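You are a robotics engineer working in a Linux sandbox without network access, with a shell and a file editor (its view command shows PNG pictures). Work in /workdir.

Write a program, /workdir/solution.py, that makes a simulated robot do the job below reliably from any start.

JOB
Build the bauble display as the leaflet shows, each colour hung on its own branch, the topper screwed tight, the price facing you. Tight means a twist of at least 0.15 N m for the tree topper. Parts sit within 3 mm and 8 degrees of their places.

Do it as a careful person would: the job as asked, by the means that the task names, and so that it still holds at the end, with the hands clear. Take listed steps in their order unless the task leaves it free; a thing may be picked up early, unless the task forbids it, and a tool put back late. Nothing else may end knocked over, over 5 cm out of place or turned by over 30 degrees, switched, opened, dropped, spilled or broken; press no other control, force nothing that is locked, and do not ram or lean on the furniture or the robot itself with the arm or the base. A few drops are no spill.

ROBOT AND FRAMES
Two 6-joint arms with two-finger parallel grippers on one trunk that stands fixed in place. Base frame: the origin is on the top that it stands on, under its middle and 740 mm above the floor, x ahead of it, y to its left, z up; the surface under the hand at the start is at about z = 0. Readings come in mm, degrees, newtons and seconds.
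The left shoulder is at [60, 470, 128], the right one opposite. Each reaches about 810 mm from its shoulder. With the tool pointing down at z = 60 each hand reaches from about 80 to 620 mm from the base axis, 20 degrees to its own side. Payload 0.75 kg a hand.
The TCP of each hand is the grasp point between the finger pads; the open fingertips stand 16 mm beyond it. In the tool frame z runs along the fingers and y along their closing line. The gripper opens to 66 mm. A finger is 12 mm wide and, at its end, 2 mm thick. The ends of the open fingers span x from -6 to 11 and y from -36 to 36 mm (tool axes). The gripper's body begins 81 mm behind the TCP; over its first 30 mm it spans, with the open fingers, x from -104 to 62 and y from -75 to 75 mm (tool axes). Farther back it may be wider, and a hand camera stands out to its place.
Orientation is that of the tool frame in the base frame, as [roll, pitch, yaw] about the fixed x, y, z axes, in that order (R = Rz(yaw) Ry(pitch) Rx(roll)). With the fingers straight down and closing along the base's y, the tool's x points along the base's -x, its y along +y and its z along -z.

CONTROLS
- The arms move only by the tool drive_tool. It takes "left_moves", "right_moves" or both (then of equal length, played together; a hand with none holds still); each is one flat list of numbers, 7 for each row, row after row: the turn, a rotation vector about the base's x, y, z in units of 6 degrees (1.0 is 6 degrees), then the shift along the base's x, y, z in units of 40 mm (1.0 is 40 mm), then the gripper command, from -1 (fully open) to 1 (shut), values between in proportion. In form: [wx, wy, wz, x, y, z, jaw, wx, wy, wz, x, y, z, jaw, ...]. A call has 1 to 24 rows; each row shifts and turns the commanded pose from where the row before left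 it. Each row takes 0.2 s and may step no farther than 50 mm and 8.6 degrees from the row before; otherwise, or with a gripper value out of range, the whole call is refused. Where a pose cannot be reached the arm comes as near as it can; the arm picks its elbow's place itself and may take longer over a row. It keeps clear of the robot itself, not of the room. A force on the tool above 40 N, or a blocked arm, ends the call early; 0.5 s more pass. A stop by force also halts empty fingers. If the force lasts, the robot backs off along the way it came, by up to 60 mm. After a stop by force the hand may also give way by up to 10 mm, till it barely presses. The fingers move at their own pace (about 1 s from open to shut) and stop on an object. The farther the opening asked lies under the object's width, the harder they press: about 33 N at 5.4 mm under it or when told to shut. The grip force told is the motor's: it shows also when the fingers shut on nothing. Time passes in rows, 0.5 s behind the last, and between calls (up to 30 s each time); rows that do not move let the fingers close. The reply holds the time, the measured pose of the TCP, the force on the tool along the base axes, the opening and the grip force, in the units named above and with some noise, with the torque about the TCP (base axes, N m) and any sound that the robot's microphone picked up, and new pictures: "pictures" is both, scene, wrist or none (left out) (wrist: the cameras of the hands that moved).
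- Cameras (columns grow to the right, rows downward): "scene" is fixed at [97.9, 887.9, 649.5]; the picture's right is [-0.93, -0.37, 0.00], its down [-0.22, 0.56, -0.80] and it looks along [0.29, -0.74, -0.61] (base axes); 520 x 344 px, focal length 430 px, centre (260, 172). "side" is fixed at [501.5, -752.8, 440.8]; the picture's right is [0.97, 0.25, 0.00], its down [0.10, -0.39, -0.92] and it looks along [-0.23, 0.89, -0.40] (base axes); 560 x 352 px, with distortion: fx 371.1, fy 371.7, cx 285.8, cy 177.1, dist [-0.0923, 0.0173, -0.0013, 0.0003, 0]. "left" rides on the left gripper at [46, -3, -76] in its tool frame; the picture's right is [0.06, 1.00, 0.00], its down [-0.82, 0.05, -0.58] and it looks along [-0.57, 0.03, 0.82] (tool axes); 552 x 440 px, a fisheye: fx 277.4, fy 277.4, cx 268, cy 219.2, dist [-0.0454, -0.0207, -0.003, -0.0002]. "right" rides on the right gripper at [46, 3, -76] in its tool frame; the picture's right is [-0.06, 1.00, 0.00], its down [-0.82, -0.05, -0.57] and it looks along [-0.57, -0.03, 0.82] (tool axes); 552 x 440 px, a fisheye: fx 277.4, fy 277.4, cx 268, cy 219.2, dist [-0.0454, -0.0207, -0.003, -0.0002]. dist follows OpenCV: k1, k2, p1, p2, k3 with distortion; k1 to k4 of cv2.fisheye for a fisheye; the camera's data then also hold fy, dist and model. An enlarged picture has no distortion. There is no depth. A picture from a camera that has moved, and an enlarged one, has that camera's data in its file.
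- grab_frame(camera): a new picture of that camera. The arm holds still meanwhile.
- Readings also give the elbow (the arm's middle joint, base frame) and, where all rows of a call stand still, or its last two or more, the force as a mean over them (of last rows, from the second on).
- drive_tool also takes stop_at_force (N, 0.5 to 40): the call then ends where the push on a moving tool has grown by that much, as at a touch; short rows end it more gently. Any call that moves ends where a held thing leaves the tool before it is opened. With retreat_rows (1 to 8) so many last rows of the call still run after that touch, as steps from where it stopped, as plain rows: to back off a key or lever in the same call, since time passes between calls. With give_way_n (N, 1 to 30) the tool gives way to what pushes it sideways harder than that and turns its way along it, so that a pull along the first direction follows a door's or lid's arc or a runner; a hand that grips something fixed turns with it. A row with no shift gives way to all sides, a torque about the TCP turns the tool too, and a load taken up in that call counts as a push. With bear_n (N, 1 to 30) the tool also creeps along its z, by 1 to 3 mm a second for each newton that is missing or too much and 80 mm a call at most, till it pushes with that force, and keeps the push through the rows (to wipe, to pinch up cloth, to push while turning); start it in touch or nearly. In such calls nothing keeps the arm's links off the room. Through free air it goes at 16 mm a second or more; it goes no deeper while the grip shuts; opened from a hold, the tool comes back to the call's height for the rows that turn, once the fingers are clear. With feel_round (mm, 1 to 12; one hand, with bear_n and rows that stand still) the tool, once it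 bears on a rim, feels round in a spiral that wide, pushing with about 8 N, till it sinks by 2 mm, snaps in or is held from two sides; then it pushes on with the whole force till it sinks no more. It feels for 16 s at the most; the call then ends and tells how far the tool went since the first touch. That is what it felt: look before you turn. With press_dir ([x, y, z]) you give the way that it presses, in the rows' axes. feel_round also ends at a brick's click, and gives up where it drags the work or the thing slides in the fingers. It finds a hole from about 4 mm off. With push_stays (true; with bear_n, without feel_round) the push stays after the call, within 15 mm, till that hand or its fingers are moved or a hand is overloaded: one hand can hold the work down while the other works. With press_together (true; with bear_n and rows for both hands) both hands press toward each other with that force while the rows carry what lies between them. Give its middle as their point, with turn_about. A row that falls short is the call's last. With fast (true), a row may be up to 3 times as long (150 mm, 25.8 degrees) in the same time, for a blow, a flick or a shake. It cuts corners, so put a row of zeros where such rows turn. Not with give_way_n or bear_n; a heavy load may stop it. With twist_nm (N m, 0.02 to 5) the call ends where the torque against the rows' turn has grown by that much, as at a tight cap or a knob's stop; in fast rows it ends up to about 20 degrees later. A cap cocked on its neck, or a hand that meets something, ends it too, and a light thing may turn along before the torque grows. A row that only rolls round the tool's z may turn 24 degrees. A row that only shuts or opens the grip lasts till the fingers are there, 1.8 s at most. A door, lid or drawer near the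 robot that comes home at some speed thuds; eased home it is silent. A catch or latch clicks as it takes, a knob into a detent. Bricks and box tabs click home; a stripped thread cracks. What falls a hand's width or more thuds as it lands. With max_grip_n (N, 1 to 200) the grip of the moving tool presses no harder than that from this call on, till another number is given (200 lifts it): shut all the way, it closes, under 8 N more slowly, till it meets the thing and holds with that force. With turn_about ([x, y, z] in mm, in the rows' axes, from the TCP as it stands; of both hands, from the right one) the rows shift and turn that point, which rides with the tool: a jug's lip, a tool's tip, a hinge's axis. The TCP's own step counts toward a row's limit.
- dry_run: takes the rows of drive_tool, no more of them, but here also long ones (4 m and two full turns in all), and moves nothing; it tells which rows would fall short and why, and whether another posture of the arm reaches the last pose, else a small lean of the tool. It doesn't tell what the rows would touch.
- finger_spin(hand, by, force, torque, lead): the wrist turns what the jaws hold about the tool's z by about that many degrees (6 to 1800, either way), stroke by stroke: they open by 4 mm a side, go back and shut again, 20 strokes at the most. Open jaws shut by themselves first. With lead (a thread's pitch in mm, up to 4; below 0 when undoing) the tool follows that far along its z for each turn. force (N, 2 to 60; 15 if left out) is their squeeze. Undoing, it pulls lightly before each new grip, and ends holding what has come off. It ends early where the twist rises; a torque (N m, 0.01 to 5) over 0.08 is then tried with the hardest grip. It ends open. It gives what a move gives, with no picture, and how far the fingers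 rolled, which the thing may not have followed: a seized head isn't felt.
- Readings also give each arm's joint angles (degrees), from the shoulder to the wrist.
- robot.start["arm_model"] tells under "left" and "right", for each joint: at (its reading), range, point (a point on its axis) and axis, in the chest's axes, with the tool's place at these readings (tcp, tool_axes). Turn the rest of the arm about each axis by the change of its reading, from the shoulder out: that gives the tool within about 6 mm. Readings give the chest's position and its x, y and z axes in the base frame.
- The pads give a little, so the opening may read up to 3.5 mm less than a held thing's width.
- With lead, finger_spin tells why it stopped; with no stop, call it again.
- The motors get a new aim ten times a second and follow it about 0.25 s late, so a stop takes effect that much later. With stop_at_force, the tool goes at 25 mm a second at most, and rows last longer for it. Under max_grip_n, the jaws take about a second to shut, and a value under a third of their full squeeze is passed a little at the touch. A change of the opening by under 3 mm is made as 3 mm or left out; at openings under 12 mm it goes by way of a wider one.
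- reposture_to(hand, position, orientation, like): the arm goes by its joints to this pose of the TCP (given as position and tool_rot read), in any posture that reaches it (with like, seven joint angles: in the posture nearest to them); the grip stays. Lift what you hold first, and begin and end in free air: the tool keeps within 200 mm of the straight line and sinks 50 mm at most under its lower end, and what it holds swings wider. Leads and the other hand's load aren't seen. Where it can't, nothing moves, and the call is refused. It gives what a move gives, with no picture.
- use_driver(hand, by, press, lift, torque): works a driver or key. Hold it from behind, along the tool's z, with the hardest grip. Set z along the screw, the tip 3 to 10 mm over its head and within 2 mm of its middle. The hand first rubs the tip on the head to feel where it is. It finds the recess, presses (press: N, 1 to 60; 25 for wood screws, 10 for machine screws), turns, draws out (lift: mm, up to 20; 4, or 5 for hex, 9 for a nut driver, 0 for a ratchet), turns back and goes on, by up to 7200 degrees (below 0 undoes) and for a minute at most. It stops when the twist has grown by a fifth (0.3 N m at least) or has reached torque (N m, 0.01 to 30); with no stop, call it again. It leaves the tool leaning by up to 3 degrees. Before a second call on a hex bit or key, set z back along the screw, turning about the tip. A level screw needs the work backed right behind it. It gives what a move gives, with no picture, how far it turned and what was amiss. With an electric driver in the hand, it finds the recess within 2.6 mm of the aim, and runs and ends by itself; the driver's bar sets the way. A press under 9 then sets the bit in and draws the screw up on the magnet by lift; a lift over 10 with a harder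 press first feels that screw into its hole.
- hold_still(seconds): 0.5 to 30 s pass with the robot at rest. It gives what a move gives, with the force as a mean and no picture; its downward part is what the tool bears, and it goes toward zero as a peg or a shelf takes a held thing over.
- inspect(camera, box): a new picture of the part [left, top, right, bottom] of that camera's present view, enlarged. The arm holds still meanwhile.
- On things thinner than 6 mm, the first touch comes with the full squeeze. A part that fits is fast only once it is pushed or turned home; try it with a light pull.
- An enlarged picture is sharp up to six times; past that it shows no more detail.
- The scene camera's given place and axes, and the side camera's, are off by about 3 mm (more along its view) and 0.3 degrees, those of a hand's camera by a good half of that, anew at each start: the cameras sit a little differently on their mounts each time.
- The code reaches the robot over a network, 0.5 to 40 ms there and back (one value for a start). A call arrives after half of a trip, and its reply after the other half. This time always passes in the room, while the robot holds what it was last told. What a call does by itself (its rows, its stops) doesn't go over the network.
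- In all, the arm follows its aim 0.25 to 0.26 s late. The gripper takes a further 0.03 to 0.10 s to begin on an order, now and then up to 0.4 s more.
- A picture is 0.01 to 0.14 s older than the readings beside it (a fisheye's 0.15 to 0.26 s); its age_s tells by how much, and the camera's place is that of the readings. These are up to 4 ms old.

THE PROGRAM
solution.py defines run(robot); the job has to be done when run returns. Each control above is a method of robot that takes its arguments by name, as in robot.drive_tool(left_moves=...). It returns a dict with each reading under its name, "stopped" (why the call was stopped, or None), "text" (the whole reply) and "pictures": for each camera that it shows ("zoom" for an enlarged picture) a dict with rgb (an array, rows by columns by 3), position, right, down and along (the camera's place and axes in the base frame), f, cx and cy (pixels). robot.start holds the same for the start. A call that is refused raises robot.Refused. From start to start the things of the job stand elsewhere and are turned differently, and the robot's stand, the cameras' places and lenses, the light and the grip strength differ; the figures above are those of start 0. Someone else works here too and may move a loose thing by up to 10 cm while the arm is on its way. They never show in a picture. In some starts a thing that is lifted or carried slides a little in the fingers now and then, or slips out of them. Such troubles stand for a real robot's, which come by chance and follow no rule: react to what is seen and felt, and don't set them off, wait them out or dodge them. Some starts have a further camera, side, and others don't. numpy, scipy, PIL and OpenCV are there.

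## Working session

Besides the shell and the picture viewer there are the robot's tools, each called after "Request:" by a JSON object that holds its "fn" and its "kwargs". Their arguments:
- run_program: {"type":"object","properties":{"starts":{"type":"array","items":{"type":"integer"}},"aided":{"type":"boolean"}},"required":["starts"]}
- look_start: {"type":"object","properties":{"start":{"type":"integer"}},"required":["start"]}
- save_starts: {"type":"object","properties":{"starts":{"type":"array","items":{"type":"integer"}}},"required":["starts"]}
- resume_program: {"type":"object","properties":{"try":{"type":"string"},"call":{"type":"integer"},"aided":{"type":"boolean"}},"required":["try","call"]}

Start 0 reads:
clock: 0.0
left_position: [313.6, 165.6, 277.7]
left_tool_rot: [179.5, -0.4, -179.9]
left_contact_force: [0.3, 0.6, 0.0]
left_ft_torque: [-0.02, -0.04, 0.02]
left_grip_width: 66.0
left_grip_force: 0.0
left_joint angles: [50.2, 8.9, 0.0, 69.1, 0.0, 102.7, 50.3]
left_elbow: [127.0, 388.9, 415.0]
right_position: [340.4, -97.6, 223.9]
right_tool_rot: [-179.3, -0.5, -179.9]
right_contact_force: [1.0, 1.8, 0.4]
right_ft_torque: [-0.05, 0.03, 0.02]
right_grip_width: 66.0
right_grip_force: 0.1
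right_joint angles: [53.0, 23.1, 0.0, 58.7, 0.0, 99.1, 52.9]
right_elbow: [163.9, -332.1, 381.0]
chest position: [-0.2, -0.0, 128.0]
chest axes: [[1.0, 0.0004, 0.0], [-0.0004, 1.0, 0.0], [0.0, 0.0, 1.0]]
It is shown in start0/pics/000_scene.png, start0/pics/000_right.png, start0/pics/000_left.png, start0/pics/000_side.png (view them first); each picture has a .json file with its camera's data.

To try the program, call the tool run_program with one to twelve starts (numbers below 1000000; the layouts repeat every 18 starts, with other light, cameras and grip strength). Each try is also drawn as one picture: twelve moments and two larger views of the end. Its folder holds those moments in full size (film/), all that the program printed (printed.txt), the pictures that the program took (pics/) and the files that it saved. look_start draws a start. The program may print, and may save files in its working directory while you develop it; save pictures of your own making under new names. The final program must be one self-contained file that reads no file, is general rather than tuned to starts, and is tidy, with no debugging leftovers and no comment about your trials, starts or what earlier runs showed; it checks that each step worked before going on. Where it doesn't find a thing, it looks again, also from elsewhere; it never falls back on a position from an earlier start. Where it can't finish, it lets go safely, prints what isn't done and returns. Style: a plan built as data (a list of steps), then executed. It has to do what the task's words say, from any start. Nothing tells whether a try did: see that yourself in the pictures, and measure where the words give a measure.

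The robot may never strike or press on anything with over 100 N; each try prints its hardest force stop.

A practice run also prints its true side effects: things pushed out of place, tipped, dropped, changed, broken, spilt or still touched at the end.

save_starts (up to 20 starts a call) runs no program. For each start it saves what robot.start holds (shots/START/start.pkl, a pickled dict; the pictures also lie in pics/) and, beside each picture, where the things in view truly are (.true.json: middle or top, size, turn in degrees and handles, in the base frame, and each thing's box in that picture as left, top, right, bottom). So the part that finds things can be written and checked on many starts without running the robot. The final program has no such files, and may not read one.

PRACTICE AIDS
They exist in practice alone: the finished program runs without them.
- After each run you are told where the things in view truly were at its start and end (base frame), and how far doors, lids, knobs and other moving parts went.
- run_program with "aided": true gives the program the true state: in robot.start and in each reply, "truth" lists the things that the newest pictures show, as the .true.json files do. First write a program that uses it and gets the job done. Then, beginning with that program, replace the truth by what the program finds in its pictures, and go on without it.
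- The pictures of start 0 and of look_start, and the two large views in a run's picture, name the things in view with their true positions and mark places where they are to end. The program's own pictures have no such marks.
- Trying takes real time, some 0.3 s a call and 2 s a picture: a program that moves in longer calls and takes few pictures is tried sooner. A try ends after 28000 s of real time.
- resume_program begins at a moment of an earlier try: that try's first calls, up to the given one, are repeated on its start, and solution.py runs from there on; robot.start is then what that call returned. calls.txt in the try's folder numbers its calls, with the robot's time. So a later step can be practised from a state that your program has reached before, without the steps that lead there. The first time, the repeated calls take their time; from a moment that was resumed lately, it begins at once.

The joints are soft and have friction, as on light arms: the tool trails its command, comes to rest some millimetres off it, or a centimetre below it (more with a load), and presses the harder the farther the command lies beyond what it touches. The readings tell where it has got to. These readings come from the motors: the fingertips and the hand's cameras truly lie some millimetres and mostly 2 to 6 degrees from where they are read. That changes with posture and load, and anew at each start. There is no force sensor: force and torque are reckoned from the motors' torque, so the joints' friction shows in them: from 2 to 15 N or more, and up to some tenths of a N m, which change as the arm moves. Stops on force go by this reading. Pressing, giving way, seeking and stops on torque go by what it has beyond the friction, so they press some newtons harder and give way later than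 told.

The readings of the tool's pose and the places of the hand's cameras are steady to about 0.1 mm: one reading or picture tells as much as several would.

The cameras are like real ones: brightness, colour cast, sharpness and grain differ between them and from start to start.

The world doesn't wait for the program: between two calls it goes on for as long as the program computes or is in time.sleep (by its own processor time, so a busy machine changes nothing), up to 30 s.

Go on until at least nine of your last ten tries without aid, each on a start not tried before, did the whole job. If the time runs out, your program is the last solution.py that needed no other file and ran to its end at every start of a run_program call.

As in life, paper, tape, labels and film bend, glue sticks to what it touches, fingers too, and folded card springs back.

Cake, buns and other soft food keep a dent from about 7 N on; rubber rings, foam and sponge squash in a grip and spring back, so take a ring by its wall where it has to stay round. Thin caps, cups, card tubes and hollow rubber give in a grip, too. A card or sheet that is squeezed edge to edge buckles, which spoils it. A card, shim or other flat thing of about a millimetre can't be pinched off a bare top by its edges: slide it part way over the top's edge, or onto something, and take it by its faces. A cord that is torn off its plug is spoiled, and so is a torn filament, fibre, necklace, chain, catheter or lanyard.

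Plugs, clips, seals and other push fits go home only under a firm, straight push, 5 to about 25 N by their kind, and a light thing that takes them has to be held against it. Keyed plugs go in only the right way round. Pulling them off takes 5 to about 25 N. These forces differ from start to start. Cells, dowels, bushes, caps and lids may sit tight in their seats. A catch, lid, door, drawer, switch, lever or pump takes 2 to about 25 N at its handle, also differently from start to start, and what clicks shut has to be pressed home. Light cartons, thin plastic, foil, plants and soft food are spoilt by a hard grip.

```bash
cd /workdir; ls -laR . | head -50; cat start0/pics/*.json; nproc; python3 -V; pip list 2>/dev/null
```

```text
.:
total 16
drwxr-xr-x  4 agent agent 4096 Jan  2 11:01 .
drwxr-xr-x 22 root  root  4096 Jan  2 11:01 ..
drwxr-xr-x  2 agent agent 4096 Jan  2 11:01 pics
drwxr-xr-x  3 agent agent 4096 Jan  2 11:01 start0

./pics:
total 8
drwxr-xr-x 2 agent agent 4096 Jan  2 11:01 .
drwxr-xr-x 4 agent agent 4096 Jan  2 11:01 ..

./start0:
total 12
drwxr-xr-x 3 agent agent 4096 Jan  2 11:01 .
drwxr-xr-x 4 agent agent 4096 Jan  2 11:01 ..
drwxr-xr-x 2 agent agent 4096 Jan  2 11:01 pics

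./start0/pics:
total 1240
drwxr-xr-x 2 agent agent   4096 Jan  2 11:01 .
drwxr-xr-x 3 agent agent   4096 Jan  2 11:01 ..
-rw-r--r-- 1 agent agent    270 Jan  1  1970 000_left.json
-rw-r--r-- 1 agent agent 350396 Jan  1  1970 000_left.png
-rw-r--r-- 1 agent agent    272 Jan  1  1970 000_right.json
-rw-r--r-- 1 agent agent 293941 Jan  1  1970 000_right.png
-rw-r--r-- 1 agent agent    193 Jan  1  1970 000_scene.json
-rw-r--r-- 1 agent agent 283586 Jan  1  1970 000_scene.png
-rw-r--r-- 1 agent agent    270 Jan  1  1970 000_side.json
-rw-r--r-- 1 agent agent 309426 Jan  1  1970 000_side.png
{"position": [267.1, 161.7, 352.6], "right": [-0.0627, 0.998, 0.0098], "down": [0.8204, 0.0459, 0.57], "along": [0.5684, 0.0438, -0.8216], "f": 277.4, "cx": 268.0, "cy": 219.2, "fy": 277.4, "dist": [-0.0454, -0.0207, -0.003, -0.0002], "model": "fisheye", "age_s": 0.216}{"position": [295.7, -94.6, 299.9], "right": [0.0569, 0.9983, -0.013], "down": [0.8222, -0.0394, 0.5679], "along": [0.5663, -0.043, -0.823], "f": 277.4, "cx": 268.0, "cy": 219.2, "fy": 277.4, "dist": [-0.0454, -0.0207, -0.003, -0.0002], "model": "fisheye", "age_s": 0.225}{"position": [97.9, 887.9, 649.5], "right": [-0.9306, -0.3659, 0.0], "down": [-0.222, 0.5645, -0.795], "along": [0.2909, -0.7399, -0.6066], "f": 430.4, "cx": 260.0, "cy": 172.0, "age_s": 0.025}{"position": [501.5, -752.8, 440.8], "right": [0.9679, 0.2513, 0.0], "down": [0.1013, -0.39, -0.9152], "along": [-0.23, 0.8859, -0.4029], "f": 371.1, "cx": 285.8, "cy": 177.1, "fy": 371.7, "dist": [-0.0923, 0.0173, -0.0013, 0.0003, 0], "model": "radial", "age_s": 0.021}2
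Python 3.13.15
```

View /workdir/start0/pics/000_scene.png

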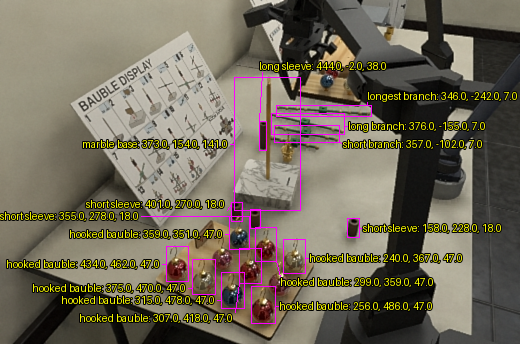

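View /workdir/start0/pics/000_right.png

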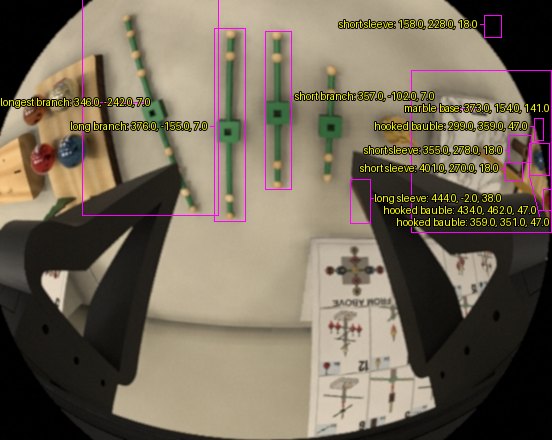

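View /workdir/start0/pics/000_left.png

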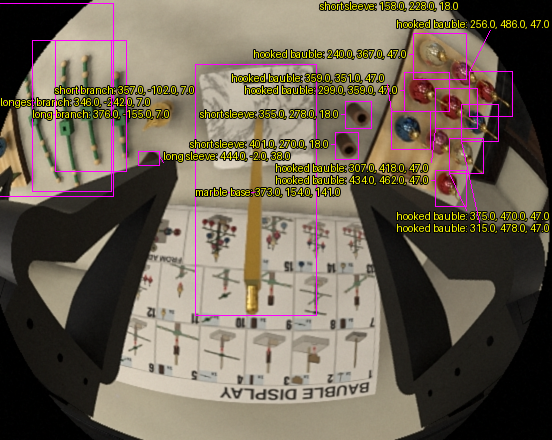

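View /workdir/start0/pics/000_side.png

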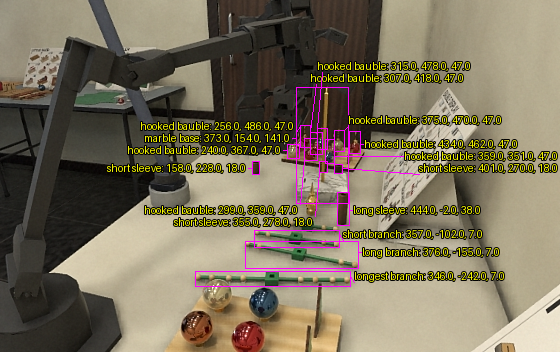

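Request:
{"fn": "save_starts", "kwargs": {"starts": [0,1,2,3,4,5,6,7,8,9,10,11,12,13,14,15,16,17]}}

```text
shots/0: start.pkl, pics/000_scene.true.json, pics/000_right.true.json, pics/000_left.true.json, pics/000_side.true.json
shots/1: start.pkl, pics/000_scene.true.json, pics/000_right.true.json, pics/000_left.true.json, pics/000_side.true.json
shots/2: start.pkl, pics/000_scene.true.json, pics/000_right.true.json, pics/000_left.true.json, pics/000_side.true.json
shots/3: start.pkl, pics/000_scene.true.json, pics/000_right.true.json, pics/000_left.true.json, pics/000_side.true.json
shots/4: start.pkl, pics/000_scene.true.json, pics/000_right.true.json, pics/000_left.true.json, pics/000_side.true.json
shots/5: start.pkl, pics/000_scene.true.json, pics/000_right.true.json, pics/000_left.true.json, pics/000_side.true.json
shots/6: start.pkl, pics/000_scene.true.json, pics/000_right.true.json, pics/000_left.true.json, pics/000_side.true.json
shots/7: start.pkl, pics/000_scene.true.json, pics/000_right.true.json, pics/000_left.true.json, pics/000_side.true.json
shots/8: start.pkl, pics/000_scene.true.json, pics/000_right.true.json, pics/000_left.true.json, pics/000_side.true.json
shots/9: start.pkl, pics/000_scene.true.json, pics/000_right.true.json, pics/000_left.true.json, pics/000_side.true.json
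shots/10: start.pkl, pics/000_scene.true.json, pics/000_right.true.json, pics/000_left.true.json, pics/000_side.true.json
shots/11: start.pkl, pics/000_scene.true.json, pics/000_right.true.json, pics/000_left.true.json, pics/000_side.true.json
shots/12: start.pkl, pics/000_scene.true.json, pics/000_right.true.json, pics/000_left.true.json, pics/000_side.true.json
shots/13: start.pkl, pics/000_scene.true.json, pics/000_right.true.json, pics/000_left.true.json, pics/000_side.true.json
shots/14: start.pkl, pics/000_scene.true.json, pics/000_right.true.json, pics/000_left.true.json, pics/000_side.true.json
shots/15: start.pkl, pics/000_scene.true.json, pics/000_right.true.json, pics/000_left.true.json, pics/000_side.true.json
shots/16: start.pkl, pics/000_scene.true.json, pics/000_right.true.json, pics/000_left.true.json, pics/000_side.true.json
shots/17: start.pkl, pics/000_scene.true.json, pics/000_right.true.json, pics/000_left.true.json, pics/000_side.true.json
```

```bash
cd /workdir; ls -R shots | head -30; ls pics | head; cat shots/0/*scene*.true.json shots/0/pics/*scene*.true.json 2>/dev/null; python3 -c "
import numpy, scipy, cv2, PIL; print(numpy.__version__, scipy.__version__, cv2.__version__, PIL.__version__)
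import importlib
for m in ['matplotlib','torch','sklearn','numba','skimage','mujoco']:
    try:
        importlib.import_module(m); print(m,'ok')
    except Exception as e: print(m,'no')
"; free -g; which gcc g++ cc
```

```text
shots:
0
1
10
11
12
13
14
15
16
17
2
3
4
5
6
7
8
9

shots/0:
pics
start.pkl

shots/0/pics:
000_left.json
000_left.png
000_left.true.json
000_right.json
000_right.png
{"time_s": 0.0, "things": [{"name": "marble base", "centre": [373.0, 154.0, 141.0], "size": [130.0, 130.0, 283.0], "yaw": -82.0, "tilt": 0, "foot_top_z": [0.0, 283.0], "box": [234, 77, 300, 210]}, {"name": "long sleeve", "centre": [444.0, -2.0, 38.0], "size": [22.0, 22.0, 75.0], "yaw": -101.0, "tilt": 0, "foot_top_z": [0.0, 75.0], "box": [259, 121, 266, 150]}, {"name": "longest branch", "centre": [346.0, -242.0, 7.0], "size": [282.0, 24.0, 14.0], "yaw": 13.0, "tilt": 0, "foot_top_z": [0.0, 14.0], "box": [276, 105, 371, 116]}, {"name": "hooked bauble", "centre": [256.0, 486.0, 47.0], "size": [40.0, 40.0, 80.0], "yaw": -98.0, "tilt": 0, "foot_top_z": [7.0, 87.0], "box": [251, 286, 275, 323]}, {"name": "hooked bauble", "centre": [307.0, 418.0, 47.0], "size": [40.0, 40.0, 80.0], "yaw": -98.0, "tilt": 0, "foot_top_z": [7.0, 87.0], "box": [239, 248, 261, 283]}, {"name": "hooked bauble", "centre": [299.0, 359.0, 47.0], "size": [40.0, 40.0, 80.0], "yaw": -98.0, "tilt": 0, "foot_top_z": [7.0, 87.0], "box": [255, 227, 276, 261]}, {"name": "hooked bauble", "centre": [434.0, 462.0, 47.0], "size": [40.0, 40.0, 80.0], "yaw": -98.0, "tilt": 0, "foot_top_z": [7.0, 87.0], "box": [166, 246, 188, 281]}, {"name": "short sleeve", "centre": [158.0, 228.0, 18.0], "size": [22.0, 22.0, 36.0], "yaw": -79.0, "tilt": 0, "foot_top_z": [0.0, 36.0], "box": [347, 218, 359, 237]}, {"name": "long branch", "centre": [376.0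, -155.0, 7.0], "size": [234.0, 24.0, 14.0], "yaw": -4.0, "tilt": 0, "foot_top_z": [0.0, 14.0], "box": [271, 113, 344, 134]}, {"name": "hooked bauble", "centre": [240.0, 367.0, 47.0], "size": [40.0, 40.0, 80.0], "yaw": -98.0, "tilt": 0, "foot_top_z": [7.0, 87.0], "box": [283, 239, 305, 273]}, {"name": "hooked bauble", "centre": [375.0, 470.0, 47.0], "size": [40.0, 40.0, 80.0], "yaw": -98.0, "tilt": 0, "foot_top_z": [7.0, 87.0], "box": [192, 259, 215, 294]}, {"name": "short sleeve", "centre": [355.0, 278.0, 18.0], "size": [22.0, 22.0, 36.0], "yaw": -93.0, "tilt": 0, "foot_top_z": [0.0, 36.0], "box": [250, 209, 260, 228]}, {"name": "short branch", "centre": [357.0, -102.0, 7.0], "size": [186.0, 24.0, 14.0], "yaw": -1.0, "tilt": 0, "foot_top_z": [0.0, 14.0], "box": [274, 125, 339, 142]}, {"name": "hooked bauble", "centre": [315.0, 478.0, 47.0], "size": [40.0, 40.0, 80.0], "yaw": -98.0, "tilt": 0, "foot_top_z": [7.0, 87.0], "box": [221, 272, 244, 308]}, {"name": "hooked bauble", "centre": [359.0, 351.0, 47.0], "size": [40.0, 40.0, 80.0], "yaw": -98.0, "tilt": 0, "foot_top_z": [7.0, 87.0], "box": [229, 216, 249, 249]}, {"name": "short sleeve", "centre": [401.0, 270.0, 18.0], "size": [22.0, 22.0, 36.0], "yaw": -54.0, "tilt": 0, "foot_top_z": [0.0, 36.0], "box": [231, 202, 242, 221]}]}2.3.5 1.16.1 4.12.0 12.3.0
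matplotlib no
torch no
sklearn no
numba no
skimage no
mujoco ok
               total        used        free      shared  buff/cache   available
Mem:               3           0           3           0           0           3
Swap:              0           0           0which: no gcc in (/usr/local/sbin:/usr/local/bin:/usr/sbin:/usr/bin:/sbin:/bin)
which: no g++ in (/usr/local/sbin:/usr/local/bin:/usr/sbin:/usr/bin:/sbin:/bin)
which: no cc in (/usr/local/sbin:/usr/local/bin:/usr/sbin:/usr/bin:/sbin:/bin)
```

```bash
cd /workdir; cat > sheet.py <<'E'
import sys
from PIL import Image, ImageDraw
def sheet(files, out, cols=3, scale=1, labels=None):
    ims=[Image.open(f).convert('RGB') if isinstance(f,str) else Image.fromarray(f) for f in files]
    w=int(max(i.width for i in ims)*scale);h=int(max(i.height for i in ims)*scale)
    rows=(len(ims)+cols-1)//cols
    S=Image.new('RGB',(w*cols,h*rows))
    for k,i in enumerate(ims):
        i=i.resize((int(i.width*scale),int(i.height*scale)),Image.LANCZOS)
        d=ImageDraw.Draw(i); d.text((3,3),str(labels[k]) if labels else (files[k][-40:] if isinstance(files[k],str) else str(k)),fill=(255,255,0))
        S.paste(i,((k%cols)*w,(k//cols)*h))
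    S.save(out)
if __name__=='__main__':
    sheet(sys.argv[4:],sys.argv[1],int(sys.argv[2]),float(sys.argv[3]))
E
mkdir -p v; python3 sheet.py v/a.png 3 1 shots/{0,1,2,3,4,5,6,7,8}/pics/000_scene.png;  python3 sheet.py v/b.png 3 1 shots/{9,10,11,12,13,14,15,16,17}/pics/000_scene.png
python3 -c "
import pickle,numpy as np
s=pickle.load(open('shots/0/start.pkl','rb'))
for k,v in s.items():
    if k=='pictures':
        for c,p in v.items(): print(c,{a:(b if a!='rgb' else b.shape) for a,b in p.items()})
    else: print(k,repr(v))
"
```

```text
stopped None
text 'clock: 0.0\nleft_position: [313.6, 165.6, 277.7]\nleft_tool_rot: [179.5, -0.4, -179.9]\nleft_contact_force: [0.3, 0.6, 0.0]\nleft_ft_torque: [-0.02, -0.04, 0.02]\nleft_grip_width: 66.0\nleft_grip_force: 0.0\nleft_joint angles: [50.2, 8.9, 0.0, 69.1, 0.0, 102.7, 50.3]\nleft_elbow: [127.0, 388.9, 415.0]\nright_position: [340.4, -97.6, 223.9]\nright_tool_rot: [-179.3, -0.5, -179.9]\nright_contact_force: [1.0, 1.8, 0.4]\nright_ft_torque: [-0.05, 0.03, 0.02]\nright_grip_width: 66.0\nright_grip_force: 0.1\nright_joint angles: [53.0, 23.1, 0.0, 58.7, 0.0, 99.1, 52.9]\nright_elbow: [163.9, -332.1, 381.0]\nchest position: [-0.2, -0.0, 128.0]\nchest axes: [[1.0, 0.0004, 0.0], [-0.0004, 1.0, 0.0], [0.0, 0.0, 1.0]]'
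clock 0.0
left_position [313.6, 165.6, 277.7]
left_tool_rot [179.5, -0.4, -179.9]
left_contact_force [0.3, 0.6, 0.0]
left_ft_torque [-0.02, -0.04, 0.02]
left_grip_width 66.0
left_grip_force 0.0
left_joint angles [50.2, 8.9, 0.0, 69.1, 0.0, 102.7, 50.3]
left_elbow [127.0, 388.9, 415.0]
right_position [340.4, -97.6, 223.9]
right_tool_rot [-179.3, -0.5, -179.9]
right_contact_force [1.0, 1.8, 0.4]
right_ft_torque [-0.05, 0.03, 0.02]
right_grip_width 66.0
right_grip_force 0.1
right_joint angles [53.0, 23.1, 0.0, 58.7, 0.0, 99.1, 52.9]
right_elbow [163.9, -332.1, 381.0]
chest position [-0.2, -0.0, 128.0]
chest axes [[1.0, 0.0004, 0.0], [-0.0004, 1.0, 0.0], [0.0, 0.0, 1.0]]
scene {'position': array([ 97.9, 887.9, 649.5]), 'right': array([-0.9306, -0.3659,  0.    ]), 'down': array([-0.222 ,  0.5645, -0.795 ]), 'along': array([ 0.2909, -0.7399, -0.6066]), 'f': 430.4, 'cx': 260.0, 'cy': 172.0, 'age_s': 0.025, 'rgb': (344, 520, 3)}
right {'position': array([295.7, -94.6, 299.9]), 'right': array([ 0.0569,  0.9983, -0.013 ]), 'down': array([ 0.8222, -0.0394,  0.5679]), 'along': array([ 0.5663, -0.043 , -0.823 ]), 'f': 277.4, 'cx': 268.0, 'cy': 219.2, 'fy': 277.4, 'dist': array([-0.0454, -0.0207, -0.003 , -0.0002]), 'model': 'fisheye', 'age_s': 0.225, 'rgb': (440, 552, 3)}
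left {'position': array([267.1, 161.7, 352.6]), 'right': array([-0.0627,  0.998 ,  0.0098]), 'down': array([0.8204, 0.0459, 0.57  ]), 'along': array([ 0.5684,  0.0438, -0.8216]), 'f': 277.4, 'cx': 268.0, 'cy': 219.2, 'fy': 277.4, 'dist': array([-0.0454, -0.0207, -0.003 , -0.0002]), 'model': 'fisheye', 'age_s': 0.216, 'rgb': (440, 552, 3)}
side {'position': array([ 501.5, -752.8,  440.8]), 'right': array([0.9679, 0.2513, 0.    ]), 'down': array([ 0.1013, -0.39  , -0.9152]), 'along': array([-0.23  ,  0.8859, -0.4029]), 'f': 371.1, 'cx': 285.8, 'cy': 177.1, 'fy': 371.7, 'dist': array([-0.0923,  0.0173, -0.0013,  0.0003,  0.    ]), 'model': 'radial', 'age_s': 0.021, 'rgb': (352, 560, 3)}
arm_model {'left': {'at': [50.24, 8.9, 0.0, 69.13, -0.02, 102.67, 50.25], 'range': [[-175.0, 175.0], [-104.0, 70.0], [0.0, 0.0], [2.0, 178.0], [-175.0, 175.0], [-105.0, 126.0], [-175.0, 175.0]], 'point': [[60.0, 470.0, -48.0], [60.0, 470.0, 0.0], [60.0, 470.0, 0.0], [127.3, 389.1, 287.2], [252.4, 238.7, 328.7], [315.0, 163.5, 349.5], [314.2, 164.5, 244.7]], 'axis': [[0.0, 0.0, -1.0], [0.7687, 0.6396, 0.0], [0.0, 0.0, 0.0], [0.7687, 0.6396, 0.0], [-0.6257, 0.752, -0.2075], [0.7687, 0.6397, 0.0003], [0.0076, -0.0095, 0.9999]], 'slides': [False, False, False, False, False, False, False], 'tcp': [313.6, 165.4, 149.7], 'tool_axes': [[-1.0, -0.0012, 0.0068], [-0.0011, 1.0, 0.0095], [-0.0068, 0.0095, -0.9999]]}, 'right': {'at': [53.0, 23.07, 0.0, 58.72, 0.02, 99.12, 52.89], 'range': [[-175.0, 175.0], [-104.0, 70.0], [0.0, 0.0], [2.0, 178.0], [-175.0, 175.0], [-105.0, 126.0], [-175.0, 175.0]], 'point': [[60.0, -470.0, -48.0], [60.0, -470.0, 0.0], [60.0, -470.0, 0.0], [163.7, -332.4, 252.7], [282.9, -174.3, 281.3], [342.5, -95.2, 295.5], [341.4, -96.5, 190.8]], 'axis': [[0.0, 0.0, 1.0], [-0.7986, 0.6019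, 0.0], [0.0, 0.0, 0.0], [-0.7986, 0.6019, 0.0], [0.5957, 0.7904, 0.1428], [-0.7986, 0.6018, 0.0003], [-0.0098, -0.0124, -0.9999]], 'slides': [False, False, False, False, False, False, False], 'tcp': [340.6, -97.7, 95.8], 'tool_axes': [[-1.0, -0.001, 0.009], [-0.0012, 0.9999, -0.0124], [-0.009, -0.0124, -0.9999]]}}
```

View /workdir/v/a.png

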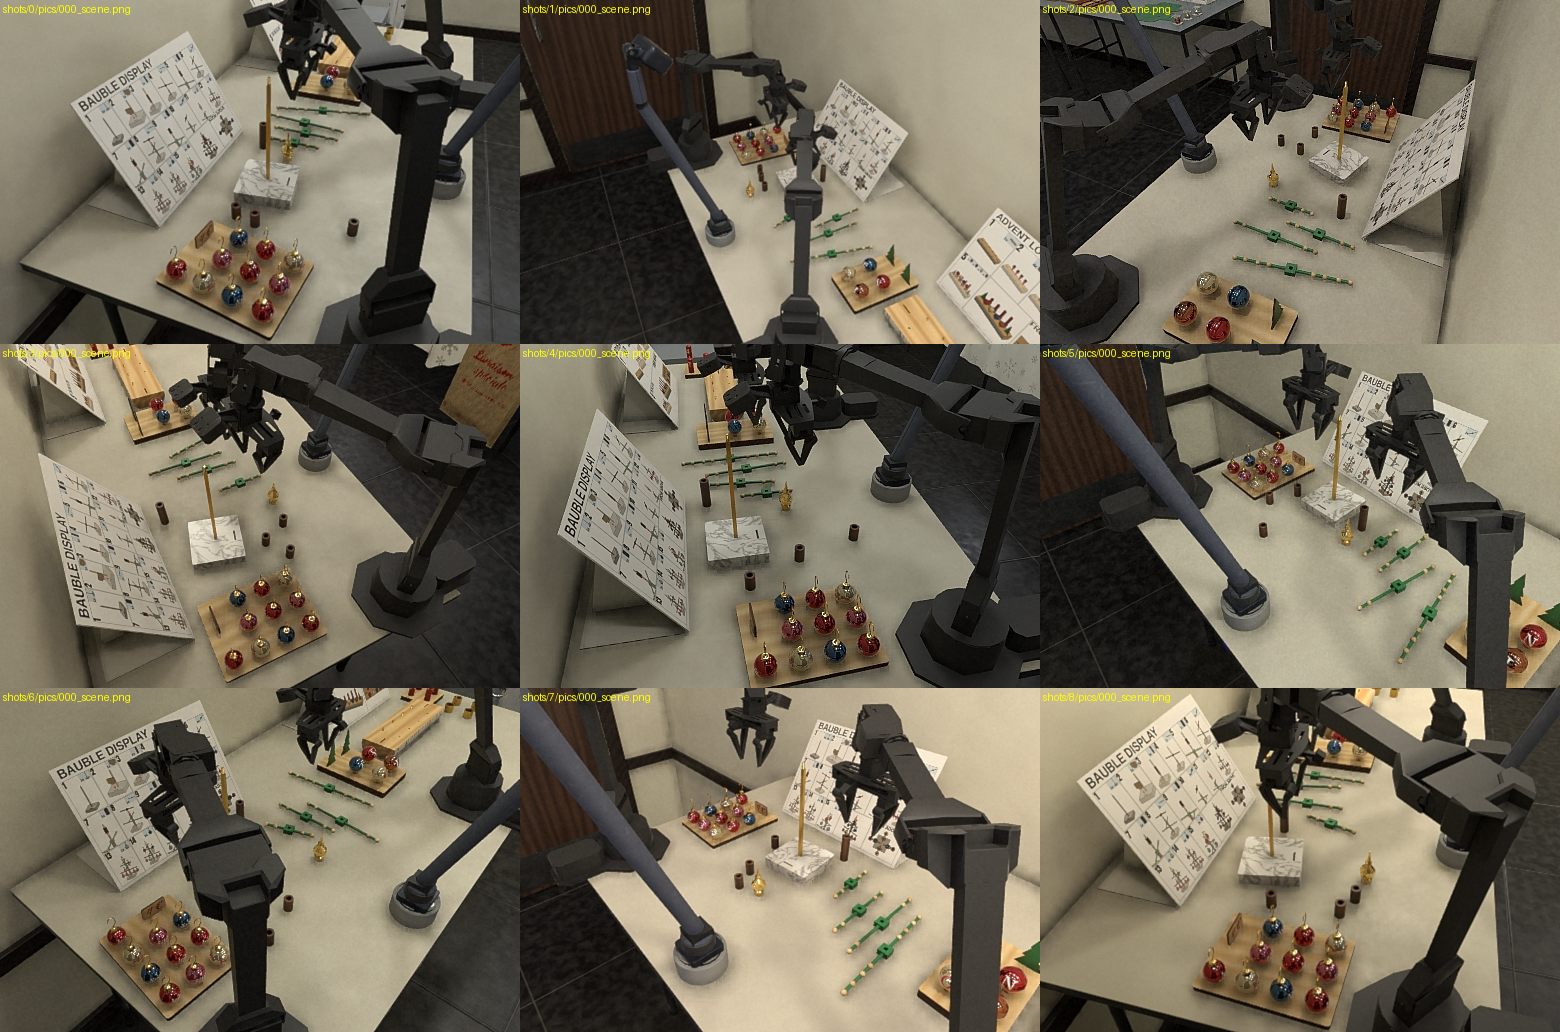

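View /workdir/v/b.png

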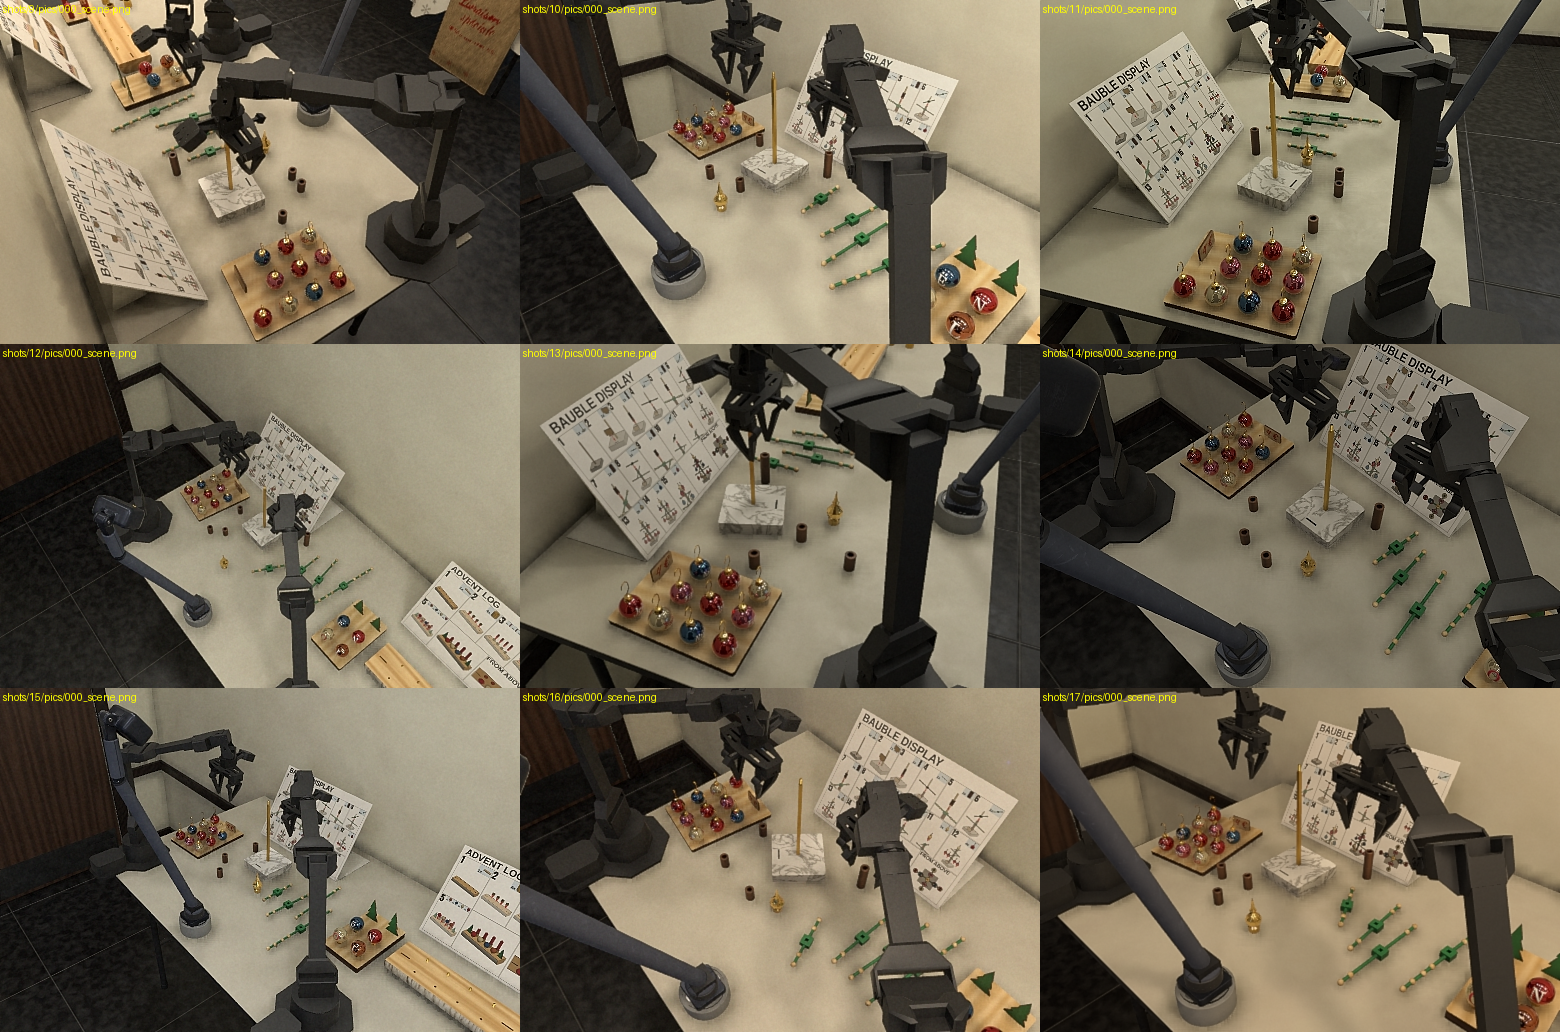

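```bash
cd /workdir; cat > solution.py <<'E'
import numpy as np
from PIL import Image
def run(robot):
    print([m for m in dir(robot) if not m.startswith('_')])
    print(robot.start.get('truth'))
    r=robot.drive_tool(left_moves=[0,0,0,-1,0,0.5,-1]*2+[0,-1,0,0,0,0,-1]*2,pictures='both')
    print(r['text']); print(r.get('truth'))
    r=robot.inspect(camera='scene',box=[10,10,250,230])
    print(r['text']); print({k:v for k,v in r['pictures']['zoom'].items() if k!='rgb'}, r['pictures']['zoom']['rgb'].shape)
    for box in ([130,140,400,400],[130,140,220,230],[220,140,310,230],[310,140,400,230],[130,230,220,320],[220,230,310,320],[310,230,400,320]):
        r=robot.inspect(camera='left',box=box)
        print(r['text']); print({k:v for k,v in r['pictures']['zoom'].items() if k!='rgb'}, r['pictures']['zoom']['rgb'].shape)
E
python3 - <<'E'
import json,glob
for s in range(18):
    T={}
    for f in glob.glob(f'shots/{s}/pics/*.true.json'):
        for t in json.load(open(f))['things']:
            T[(t['name'],tuple(t['centre']))]=t
    print('---',s, len(glob.glob(f'shots/{s}/pics/*.true.json')))
    for k in sorted(T):
        t=T[k]
        print('  ',t['name'],t['centre'],t['size'],t['yaw'],t['tilt'],[x for x in t if x not in('name','centre','size','yaw','tilt','foot_top_z','box')]) if s<3 or t['name']!='hooked bauble' else None
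E
```

```text
--- 0 4
   hooked bauble [240.0, 367.0, 47.0] [40.0, 40.0, 80.0] -98.0 0 []
   hooked bauble [256.0, 486.0, 47.0] [40.0, 40.0, 80.0] -98.0 0 []
   hooked bauble [299.0, 359.0, 47.0] [40.0, 40.0, 80.0] -98.0 0 []
   hooked bauble [307.0, 418.0, 47.0] [40.0, 40.0, 80.0] -98.0 0 []
   hooked bauble [315.0, 478.0, 47.0] [40.0, 40.0, 80.0] -98.0 0 []
   hooked bauble [359.0, 351.0, 47.0] [40.0, 40.0, 80.0] -98.0 0 []
   hooked bauble [375.0, 470.0, 47.0] [40.0, 40.0, 80.0] -98.0 0 []
   hooked bauble [434.0, 462.0, 47.0] [40.0, 40.0, 80.0] -98.0 0 []
   long branch [376.0, -155.0, 7.0] [234.0, 24.0, 14.0] -4.0 0 []
   long sleeve [444.0, -2.0, 38.0] [22.0, 22.0, 75.0] -101.0 0 []
   longest branch [346.0, -242.0, 7.0] [282.0, 24.0, 14.0] 13.0 0 []
   marble base [373.0, 154.0, 141.0] [130.0, 130.0, 283.0] -82.0 0 []
   short branch [357.0, -102.0, 7.0] [186.0, 24.0, 14.0] -1.0 0 []
   short sleeve [158.0, 228.0, 18.0] [22.0, 22.0, 36.0] -79.0 0 []
   short sleeve [355.0, 278.0, 18.0] [22.0, 22.0, 36.0] -93.0 0 []
   short sleeve [401.0, 270.0, 18.0] [22.0, 22.0, 36.0] -54.0 0 []
--- 1 4
   hooked bauble [233.0, 344.0, 47.0] [40.0, 40.0, 80.0] -93.0 0 []
   hooked bauble [240.0, 464.0, 47.0] [40.0, 40.0, 80.0] -93.0 0 []
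   hooked bauble [293.0, 340.0, 47.0] [40.0, 40.0, 80.0] -93.0 0 []
   hooked bauble [296.0, 400.0, 47.0] [40.0, 40.0, 80.0] -93.0 0 []
   hooked bauble [300.0, 460.0, 47.0] [40.0, 40.0, 80.0] -93.0 0 []
   hooked bauble [352.0, 337.0, 47.0] [40.0, 40.0, 80.0] -93.0 0 []
   hooked bauble [360.0, 457.0, 47.0] [40.0, 40.0, 80.0] -93.0 0 []
   hooked bauble [419.0, 453.0, 47.0] [40.0, 40.0, 80.0] -93.0 0 []
   long branch [335.0, -149.0, 7.0] [234.0, 24.0, 14.0] 1.0 0 []
   long sleeve [452.0, 103.0, 38.0] [22.0, 22.0, 75.0] -83.0 0 []
   longest branch [301.0, -233.0, 7.0] [282.0, 24.0, 14.0] -12.0 0 []
   marble base [353.0, 125.0, 141.0] [130.0, 130.0, 283.0] -95.0 0 []
   short branch [398.0, -98.0, 7.0] [186.0, 24.0, 14.0] 4.0 0 []
   short sleeve [229.0, 150.0, 18.0] [22.0, 22.0, 36.0] -89.0 0 []
   short sleeve [239.0, 205.0, 18.0] [22.0, 22.0, 36.0] -96.0 0 []
   short sleeve [252.0, 250.0, 18.0] [22.0, 22.0, 36.0] -108.0 0 []
--- 2 4
   hooked bauble [292.0, 482.0, 47.0] [40.0, 40.0, 80.0] -88.0 0 []
   hooked bauble [297.0, 362.0, 47.0] [40.0, 40.0, 80.0] -88.0 0 []
   hooked bauble [352.0, 484.0, 47.0] [40.0, 40.0, 80.0] -88.0 0 []
   hooked bauble [354.0, 424.0, 47.0] [40.0, 40.0, 80.0] -88.0 0 []
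   hooked bauble [357.0, 364.0, 47.0] [40.0, 40.0, 80.0] -88.0 0 []
   hooked bauble [412.0, 486.0, 47.0] [40.0, 40.0, 80.0] -88.0 0 []
   hooked bauble [416.0, 367.0, 47.0] [40.0, 40.0, 80.0] -88.0 0 []
   hooked bauble [472.0, 489.0, 47.0] [40.0, 40.0, 80.0] -88.0 0 []
   long branch [341.0, -160.0, 7.0] [234.0, 24.0, 14.0] 0.0 0 []
   long sleeve [467.0, -25.0, 38.0] [22.0, 22.0, 75.0] -104.0 0 []
   longest branch [420.0, -227.0, 7.0] [282.0, 24.0, 14.0] 10.0 0 []
   marble base [393.0, 161.0, 141.0] [130.0, 130.0, 283.0] -107.0 0 []
   short branch [440.0, -108.0, 7.0] [186.0, 24.0, 14.0] -2.0 0 []
   short sleeve [185.0, 187.0, 18.0] [22.0, 22.0, 36.0] -74.0 0 []
   short sleeve [261.0, 171.0, 18.0] [22.0, 22.0, 36.0] -120.0 0 []
   short sleeve [267.0, 274.0, 18.0] [22.0, 22.0, 36.0] -111.0 0 []
--- 3 4
   long branch [362.0, -159.0, 7.0] [234.0, 24.0, 14.0] -1.0 0 []
   long sleeve [487.0, 25.0, 38.0] [22.0, 22.0, 75.0] -75.0 0 []
   longest branch [263.0, -239.0, 7.0] [282.0, 24.0, 14.0] 15.0 0 []
   marble base [390.0, 156.0, 141.0] [130.0, 130.0, 283.0] -105.0 0 []
   short branch [315.0, -104.0, 7.0] [186.0, 24.0, 14.0] -3.0 0 []
   short sleeve [206.0, 174.0, 18.0] [22.0, 22.0, 36.0] -73.0 0 []
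   short sleeve [237.0, 267.0, 18.0] [22.0, 22.0, 36.0] -97.0 0 []
   short sleeve [275.0, 208.0, 18.0] [22.0, 22.0, 36.0] -81.0 0 []
--- 4 4
   long branch [354.0, -176.0, 7.0] [234.0, 24.0, 14.0] 6.0 0 []
   long sleeve [474.0, -37.0, 38.0] [22.0, 22.0, 75.0] -120.0 0 []
   longest branch [393.0, -240.0, 7.0] [282.0, 24.0, 14.0] 2.0 0 []
   marble base [418.0, 134.0, 141.0] [130.0, 130.0, 283.0] -90.0 0 []
   short branch [378.0, -109.0, 7.0] [186.0, 24.0, 14.0] -5.0 0 []
   short sleeve [152.0, 158.0, 18.0] [22.0, 22.0, 36.0] -86.0 0 []
   short sleeve [289.0, 200.0, 18.0] [22.0, 22.0, 36.0] -78.0 0 []
   short sleeve [405.0, 260.0, 18.0] [22.0, 22.0, 36.0] -63.0 0 []
--- 5 4
   long branch [297.0, -165.0, 7.0] [234.0, 24.0, 14.0] -7.0 0 []
   long sleeve [379.0, 25.0, 38.0] [22.0, 22.0, 75.0] -63.0 0 []
   longest branch [291.0, -253.0, 7.0] [282.0, 24.0, 14.0] 12.0 0 []
   marble base [382.0, 138.0, 141.0] [130.0, 130.0, 283.0] -85.0 0 []
   short branch [389.0, -106.0, 7.0] [186.0, 24.0, 14.0] 0.0 0 []
   short sleeve [165.0, 170.0, 18.0] [22.0, 22.0, 36.0] -74.0 0 []
   short sleeve [257.0, 269.0, 18.0] [22.0, 22.0, 36.0] -110.0 0 []
   short sleeve [342.0, 247.0, 18.0] [22.0, 22.0, 36.0] -82.0 0 []
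--- 6 4
   long branch [282.0, -151.0, 7.0] [234.0, 24.0, 14.0] -3.0 0 []
   long sleeve [486.0, 24.0, 38.0] [22.0, 22.0, 75.0] -92.0 0 []
   longest branch [389.0, -252.0, 7.0] [282.0, 24.0, 14.0] 4.0 0 []
   marble base [402.0, 157.0, 141.0] [130.0, 130.0, 283.0] -81.0 0 []
   short branch [365.0, -105.0, 7.0] [186.0, 24.0, 14.0] 0.0 0 []
   short sleeve [189.0, 267.0, 18.0] [22.0, 22.0, 36.0] -98.0 0 []
   short sleeve [214.0, 170.0, 18.0] [22.0, 22.0, 36.0] -93.0 0 []
   short sleeve [262.0, 287.0, 18.0] [22.0, 22.0, 36.0] -95.0 0 []
--- 7 4
   long branch [345.0, -169.0, 7.0] [234.0, 24.0, 14.0] 2.0 0 []
   long sleeve [471.0, 45.0, 38.0] [22.0, 22.0, 75.0] -118.0 0 []
   longest branch [288.0, -220.0, 7.0] [282.0, 24.0, 14.0] 3.0 0 []
   marble base [366.0, 107.0, 141.0] [130.0, 130.0, 283.0] -83.0 0 []
   short branch [341.0, -111.0, 7.0] [186.0, 24.0, 14.0] 3.0 0 []
   short sleeve [193.0, 140.0, 18.0] [22.0, 22.0, 36.0] -120.0 0 []
   short sleeve [246.0, 165.0, 18.0] [22.0, 22.0, 36.0] -61.0 0 []
   short sleeve [371.0, 212.0, 18.0] [22.0, 22.0, 36.0] -80.0 0 []
--- 8 4
   long branch [426.0, -186.0, 7.0] [234.0, 24.0, 14.0] 12.0 0 []
   long sleeve [407.0, 14.0, 38.0] [22.0, 22.0, 75.0] -68.0 0 []
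   longest branch [397.0, -251.0, 7.0] [282.0, 24.0, 14.0] 1.0 0 []
   marble base [395.0, 146.0, 141.0] [130.0, 130.0, 283.0] -78.0 0 []
   short branch [381.0, -108.0, 7.0] [186.0, 24.0, 14.0] 1.0 0 []
   short sleeve [200.0, 204.0, 18.0] [22.0, 22.0, 36.0] -116.0 0 []
   short sleeve [222.0, 252.0, 18.0] [22.0, 22.0, 36.0] -74.0 0 []
   short sleeve [359.0, 263.0, 18.0] [22.0, 22.0, 36.0] -60.0 0 []
--- 9 4
   long branch [315.0, -177.0, 7.0] [234.0, 24.0, 14.0] -10.0 0 []
   long sleeve [446.0, -6.0, 38.0] [22.0, 22.0, 75.0] -89.0 0 []
   longest branch [407.0, -261.0, 7.0] [282.0, 24.0, 14.0] 5.0 0 []
   marble base [356.0, 136.0, 141.0] [130.0, 130.0, 283.0] -94.0 0 []
   short branch [360.0, -91.0, 7.0] [186.0, 24.0, 14.0] 1.0 0 []
   short sleeve [192.0, 168.0, 18.0] [22.0, 22.0, 36.0] -110.0 0 []
   short sleeve [194.0, 213.0, 18.0] [22.0, 22.0, 36.0] -110.0 0 []
   short sleeve [287.0, 267.0, 18.0] [22.0, 22.0, 36.0] -86.0 0 []
--- 10 4
   long branch [351.0, -162.0, 7.0] [234.0, 24.0, 14.0] -3.0 0 []
   long sleeve [461.0, 52.0, 38.0] [22.0, 22.0, 75.0] -96.0 0 []
   longest branch [341.0, -246.0, 7.0] [282.0, 24.0, 14.0] -16.0 0 []
   marble base [368.0, 155.0, 141.0] [130.0, 130.0, 283.0] -84.0 0 []
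   short branch [382.0, -107.0, 7.0] [186.0, 24.0, 14.0] -6.0 0 []
   short sleeve [224.0, 246.0, 18.0] [22.0, 22.0, 36.0] -87.0 0 []
   short sleeve [253.0, 151.0, 18.0] [22.0, 22.0, 36.0] -88.0 0 []
   short sleeve [419.0, 286.0, 18.0] [22.0, 22.0, 36.0] -66.0 0 []
--- 11 4
   long branch [348.0, -158.0, 7.0] [234.0, 24.0, 14.0] 0.0 0 []
   long sleeve [442.0, 31.0, 38.0] [22.0, 22.0, 75.0] -97.0 0 []
   longest branch [278.0, -204.0, 7.0] [282.0, 24.0, 14.0] 2.0 0 []
   marble base [350.0, 154.0, 141.0] [130.0, 130.0, 283.0] -104.0 0 []
   short branch [364.0, -92.0, 7.0] [186.0, 24.0, 14.0] -1.0 0 []
   short sleeve [202.0, 145.0, 18.0] [22.0, 22.0, 36.0] -81.0 0 []
   short sleeve [210.0, 93.0, 18.0] [22.0, 22.0, 36.0] -115.0 0 []
   short sleeve [232.0, 272.0, 18.0] [22.0, 22.0, 36.0] -126.0 0 []
--- 12 4
   long branch [426.0, -165.0, 7.0] [234.0, 24.0, 14.0] 10.0 0 []
   long sleeve [496.0, -17.0, 38.0] [22.0, 22.0, 75.0] -103.0 0 []
   longest branch [479.0, -240.0, 7.0] [282.0, 24.0, 14.0] -6.0 0 []
   marble base [406.0, 134.0, 141.0] [130.0, 130.0, 283.0] -90.0 0 []
   short branch [403.0, -95.0, 7.0] [186.0, 24.0, 14.0] 2.0 0 []
   short sleeve [236.0, 263.0, 18.0] [22.0, 22.0, 36.0] -82.0 0 []
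   short sleeve [277.0, 218.0, 18.0] [22.0, 22.0, 36.0] -85.0 0 []
   short sleeve [387.0, 268.0, 18.0] [22.0, 22.0, 36.0] -101.0 0 []
--- 13 4
   long branch [381.0, -150.0, 7.0] [234.0, 24.0, 14.0] 3.0 0 []
   long sleeve [428.0, 24.0, 38.0] [22.0, 22.0, 75.0] -89.0 0 []
   longest branch [305.0, -213.0, 7.0] [282.0, 24.0, 14.0] 5.0 0 []
   marble base [406.0, 141.0, 141.0] [130.0, 130.0, 283.0] -72.0 0 []
   short branch [343.0, -100.0, 7.0] [186.0, 24.0, 14.0] -1.0 0 []
   short sleeve [176.0, 220.0, 18.0] [22.0, 22.0, 36.0] -85.0 0 []
   short sleeve [286.0, 179.0, 18.0] [22.0, 22.0, 36.0] -94.0 0 []
   short sleeve [344.0, 279.0, 18.0] [22.0, 22.0, 36.0] -126.0 0 []
--- 14 4
   long branch [309.0, -175.0, 7.0] [234.0, 24.0, 14.0] 5.0 0 []
   long sleeve [419.0, 18.0, 38.0] [22.0, 22.0, 75.0] -65.0 0 []
   longest branch [439.0, -246.0, 7.0] [282.0, 24.0, 14.0] -2.0 0 []
   marble base [359.0, 119.0, 141.0] [130.0, 130.0, 283.0] -90.0 0 []
   short branch [347.0, -105.0, 7.0] [186.0, 24.0, 14.0] 1.0 0 []
   short sleeve [177.0, 125.0, 18.0] [22.0, 22.0, 36.0] -90.0 0 []
   short sleeve [185.0, 202.0, 18.0] [22.0, 22.0, 36.0] -129.0 0 []
   short sleeve [261.0, 257.0, 18.0] [22.0, 22.0, 36.0] -127.0 0 []
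--- 15 4
   long branch [384.0, -171.0, 7.0] [234.0, 24.0, 14.0] 4.0 0 []
   long sleeve [467.0, -32.0, 38.0] [22.0, 22.0, 75.0] -83.0 0 []
   longest branch [249.0, -224.0, 7.0] [282.0, 24.0, 14.0] -1.0 0 []
   marble base [388.0, 99.0, 141.0] [130.0, 130.0, 283.0] -90.0 0 []
   short branch [297.0, -114.0, 7.0] [186.0, 24.0, 14.0] -4.0 0 []
   short sleeve [216.0, 167.0, 18.0] [22.0, 22.0, 36.0] -93.0 0 []
   short sleeve [284.0, 228.0, 18.0] [22.0, 22.0, 36.0] -53.0 0 []
   short sleeve [420.0, 210.0, 18.0] [22.0, 22.0, 36.0] -60.0 0 []
--- 16 4
   long branch [372.0, -169.0, 7.0] [234.0, 24.0, 14.0] -5.0 0 []
   long sleeve [446.0, -4.0, 38.0] [22.0, 22.0, 75.0] -103.0 0 []
   longest branch [383.0, -237.0, 7.0] [282.0, 24.0, 14.0] -7.0 0 []
   marble base [375.0, 151.0, 141.0] [130.0, 130.0, 283.0] -128.0 0 []
   short branch [345.0, -109.0, 7.0] [186.0, 24.0, 14.0] 1.0 0 []
   short sleeve [216.0, 139.0, 18.0] [22.0, 22.0, 36.0] -65.0 0 []
   short sleeve [224.0, 257.0, 18.0] [22.0, 22.0, 36.0] -110.0 0 []
   short sleeve [360.0, 277.0, 18.0] [22.0, 22.0, 36.0] -94.0 0 []
--- 17 4
   long branch [297.0, -154.0, 7.0] [234.0, 24.0, 14.0] -5.0 0 []
   long sleeve [489.0, 15.0, 38.0] [22.0, 22.0, 75.0] -98.0 0 []
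   longest branch [384.0, -253.0, 7.0] [282.0, 24.0, 14.0] -8.0 0 []
   marble base [386.0, 141.0, 141.0] [130.0, 130.0, 283.0] -93.0 0 []
   short branch [354.0, -105.0, 7.0] [186.0, 24.0, 14.0] 0.0 0 []
   short sleeve [187.0, 199.0, 18.0] [22.0, 22.0, 36.0] -76.0 0 []
   short sleeve [254.0, 268.0, 18.0] [22.0, 22.0, 36.0] -68.0 0 []
   short sleeve [268.0, 192.0, 18.0] [22.0, 22.0, 36.0] -124.0 0 []
```

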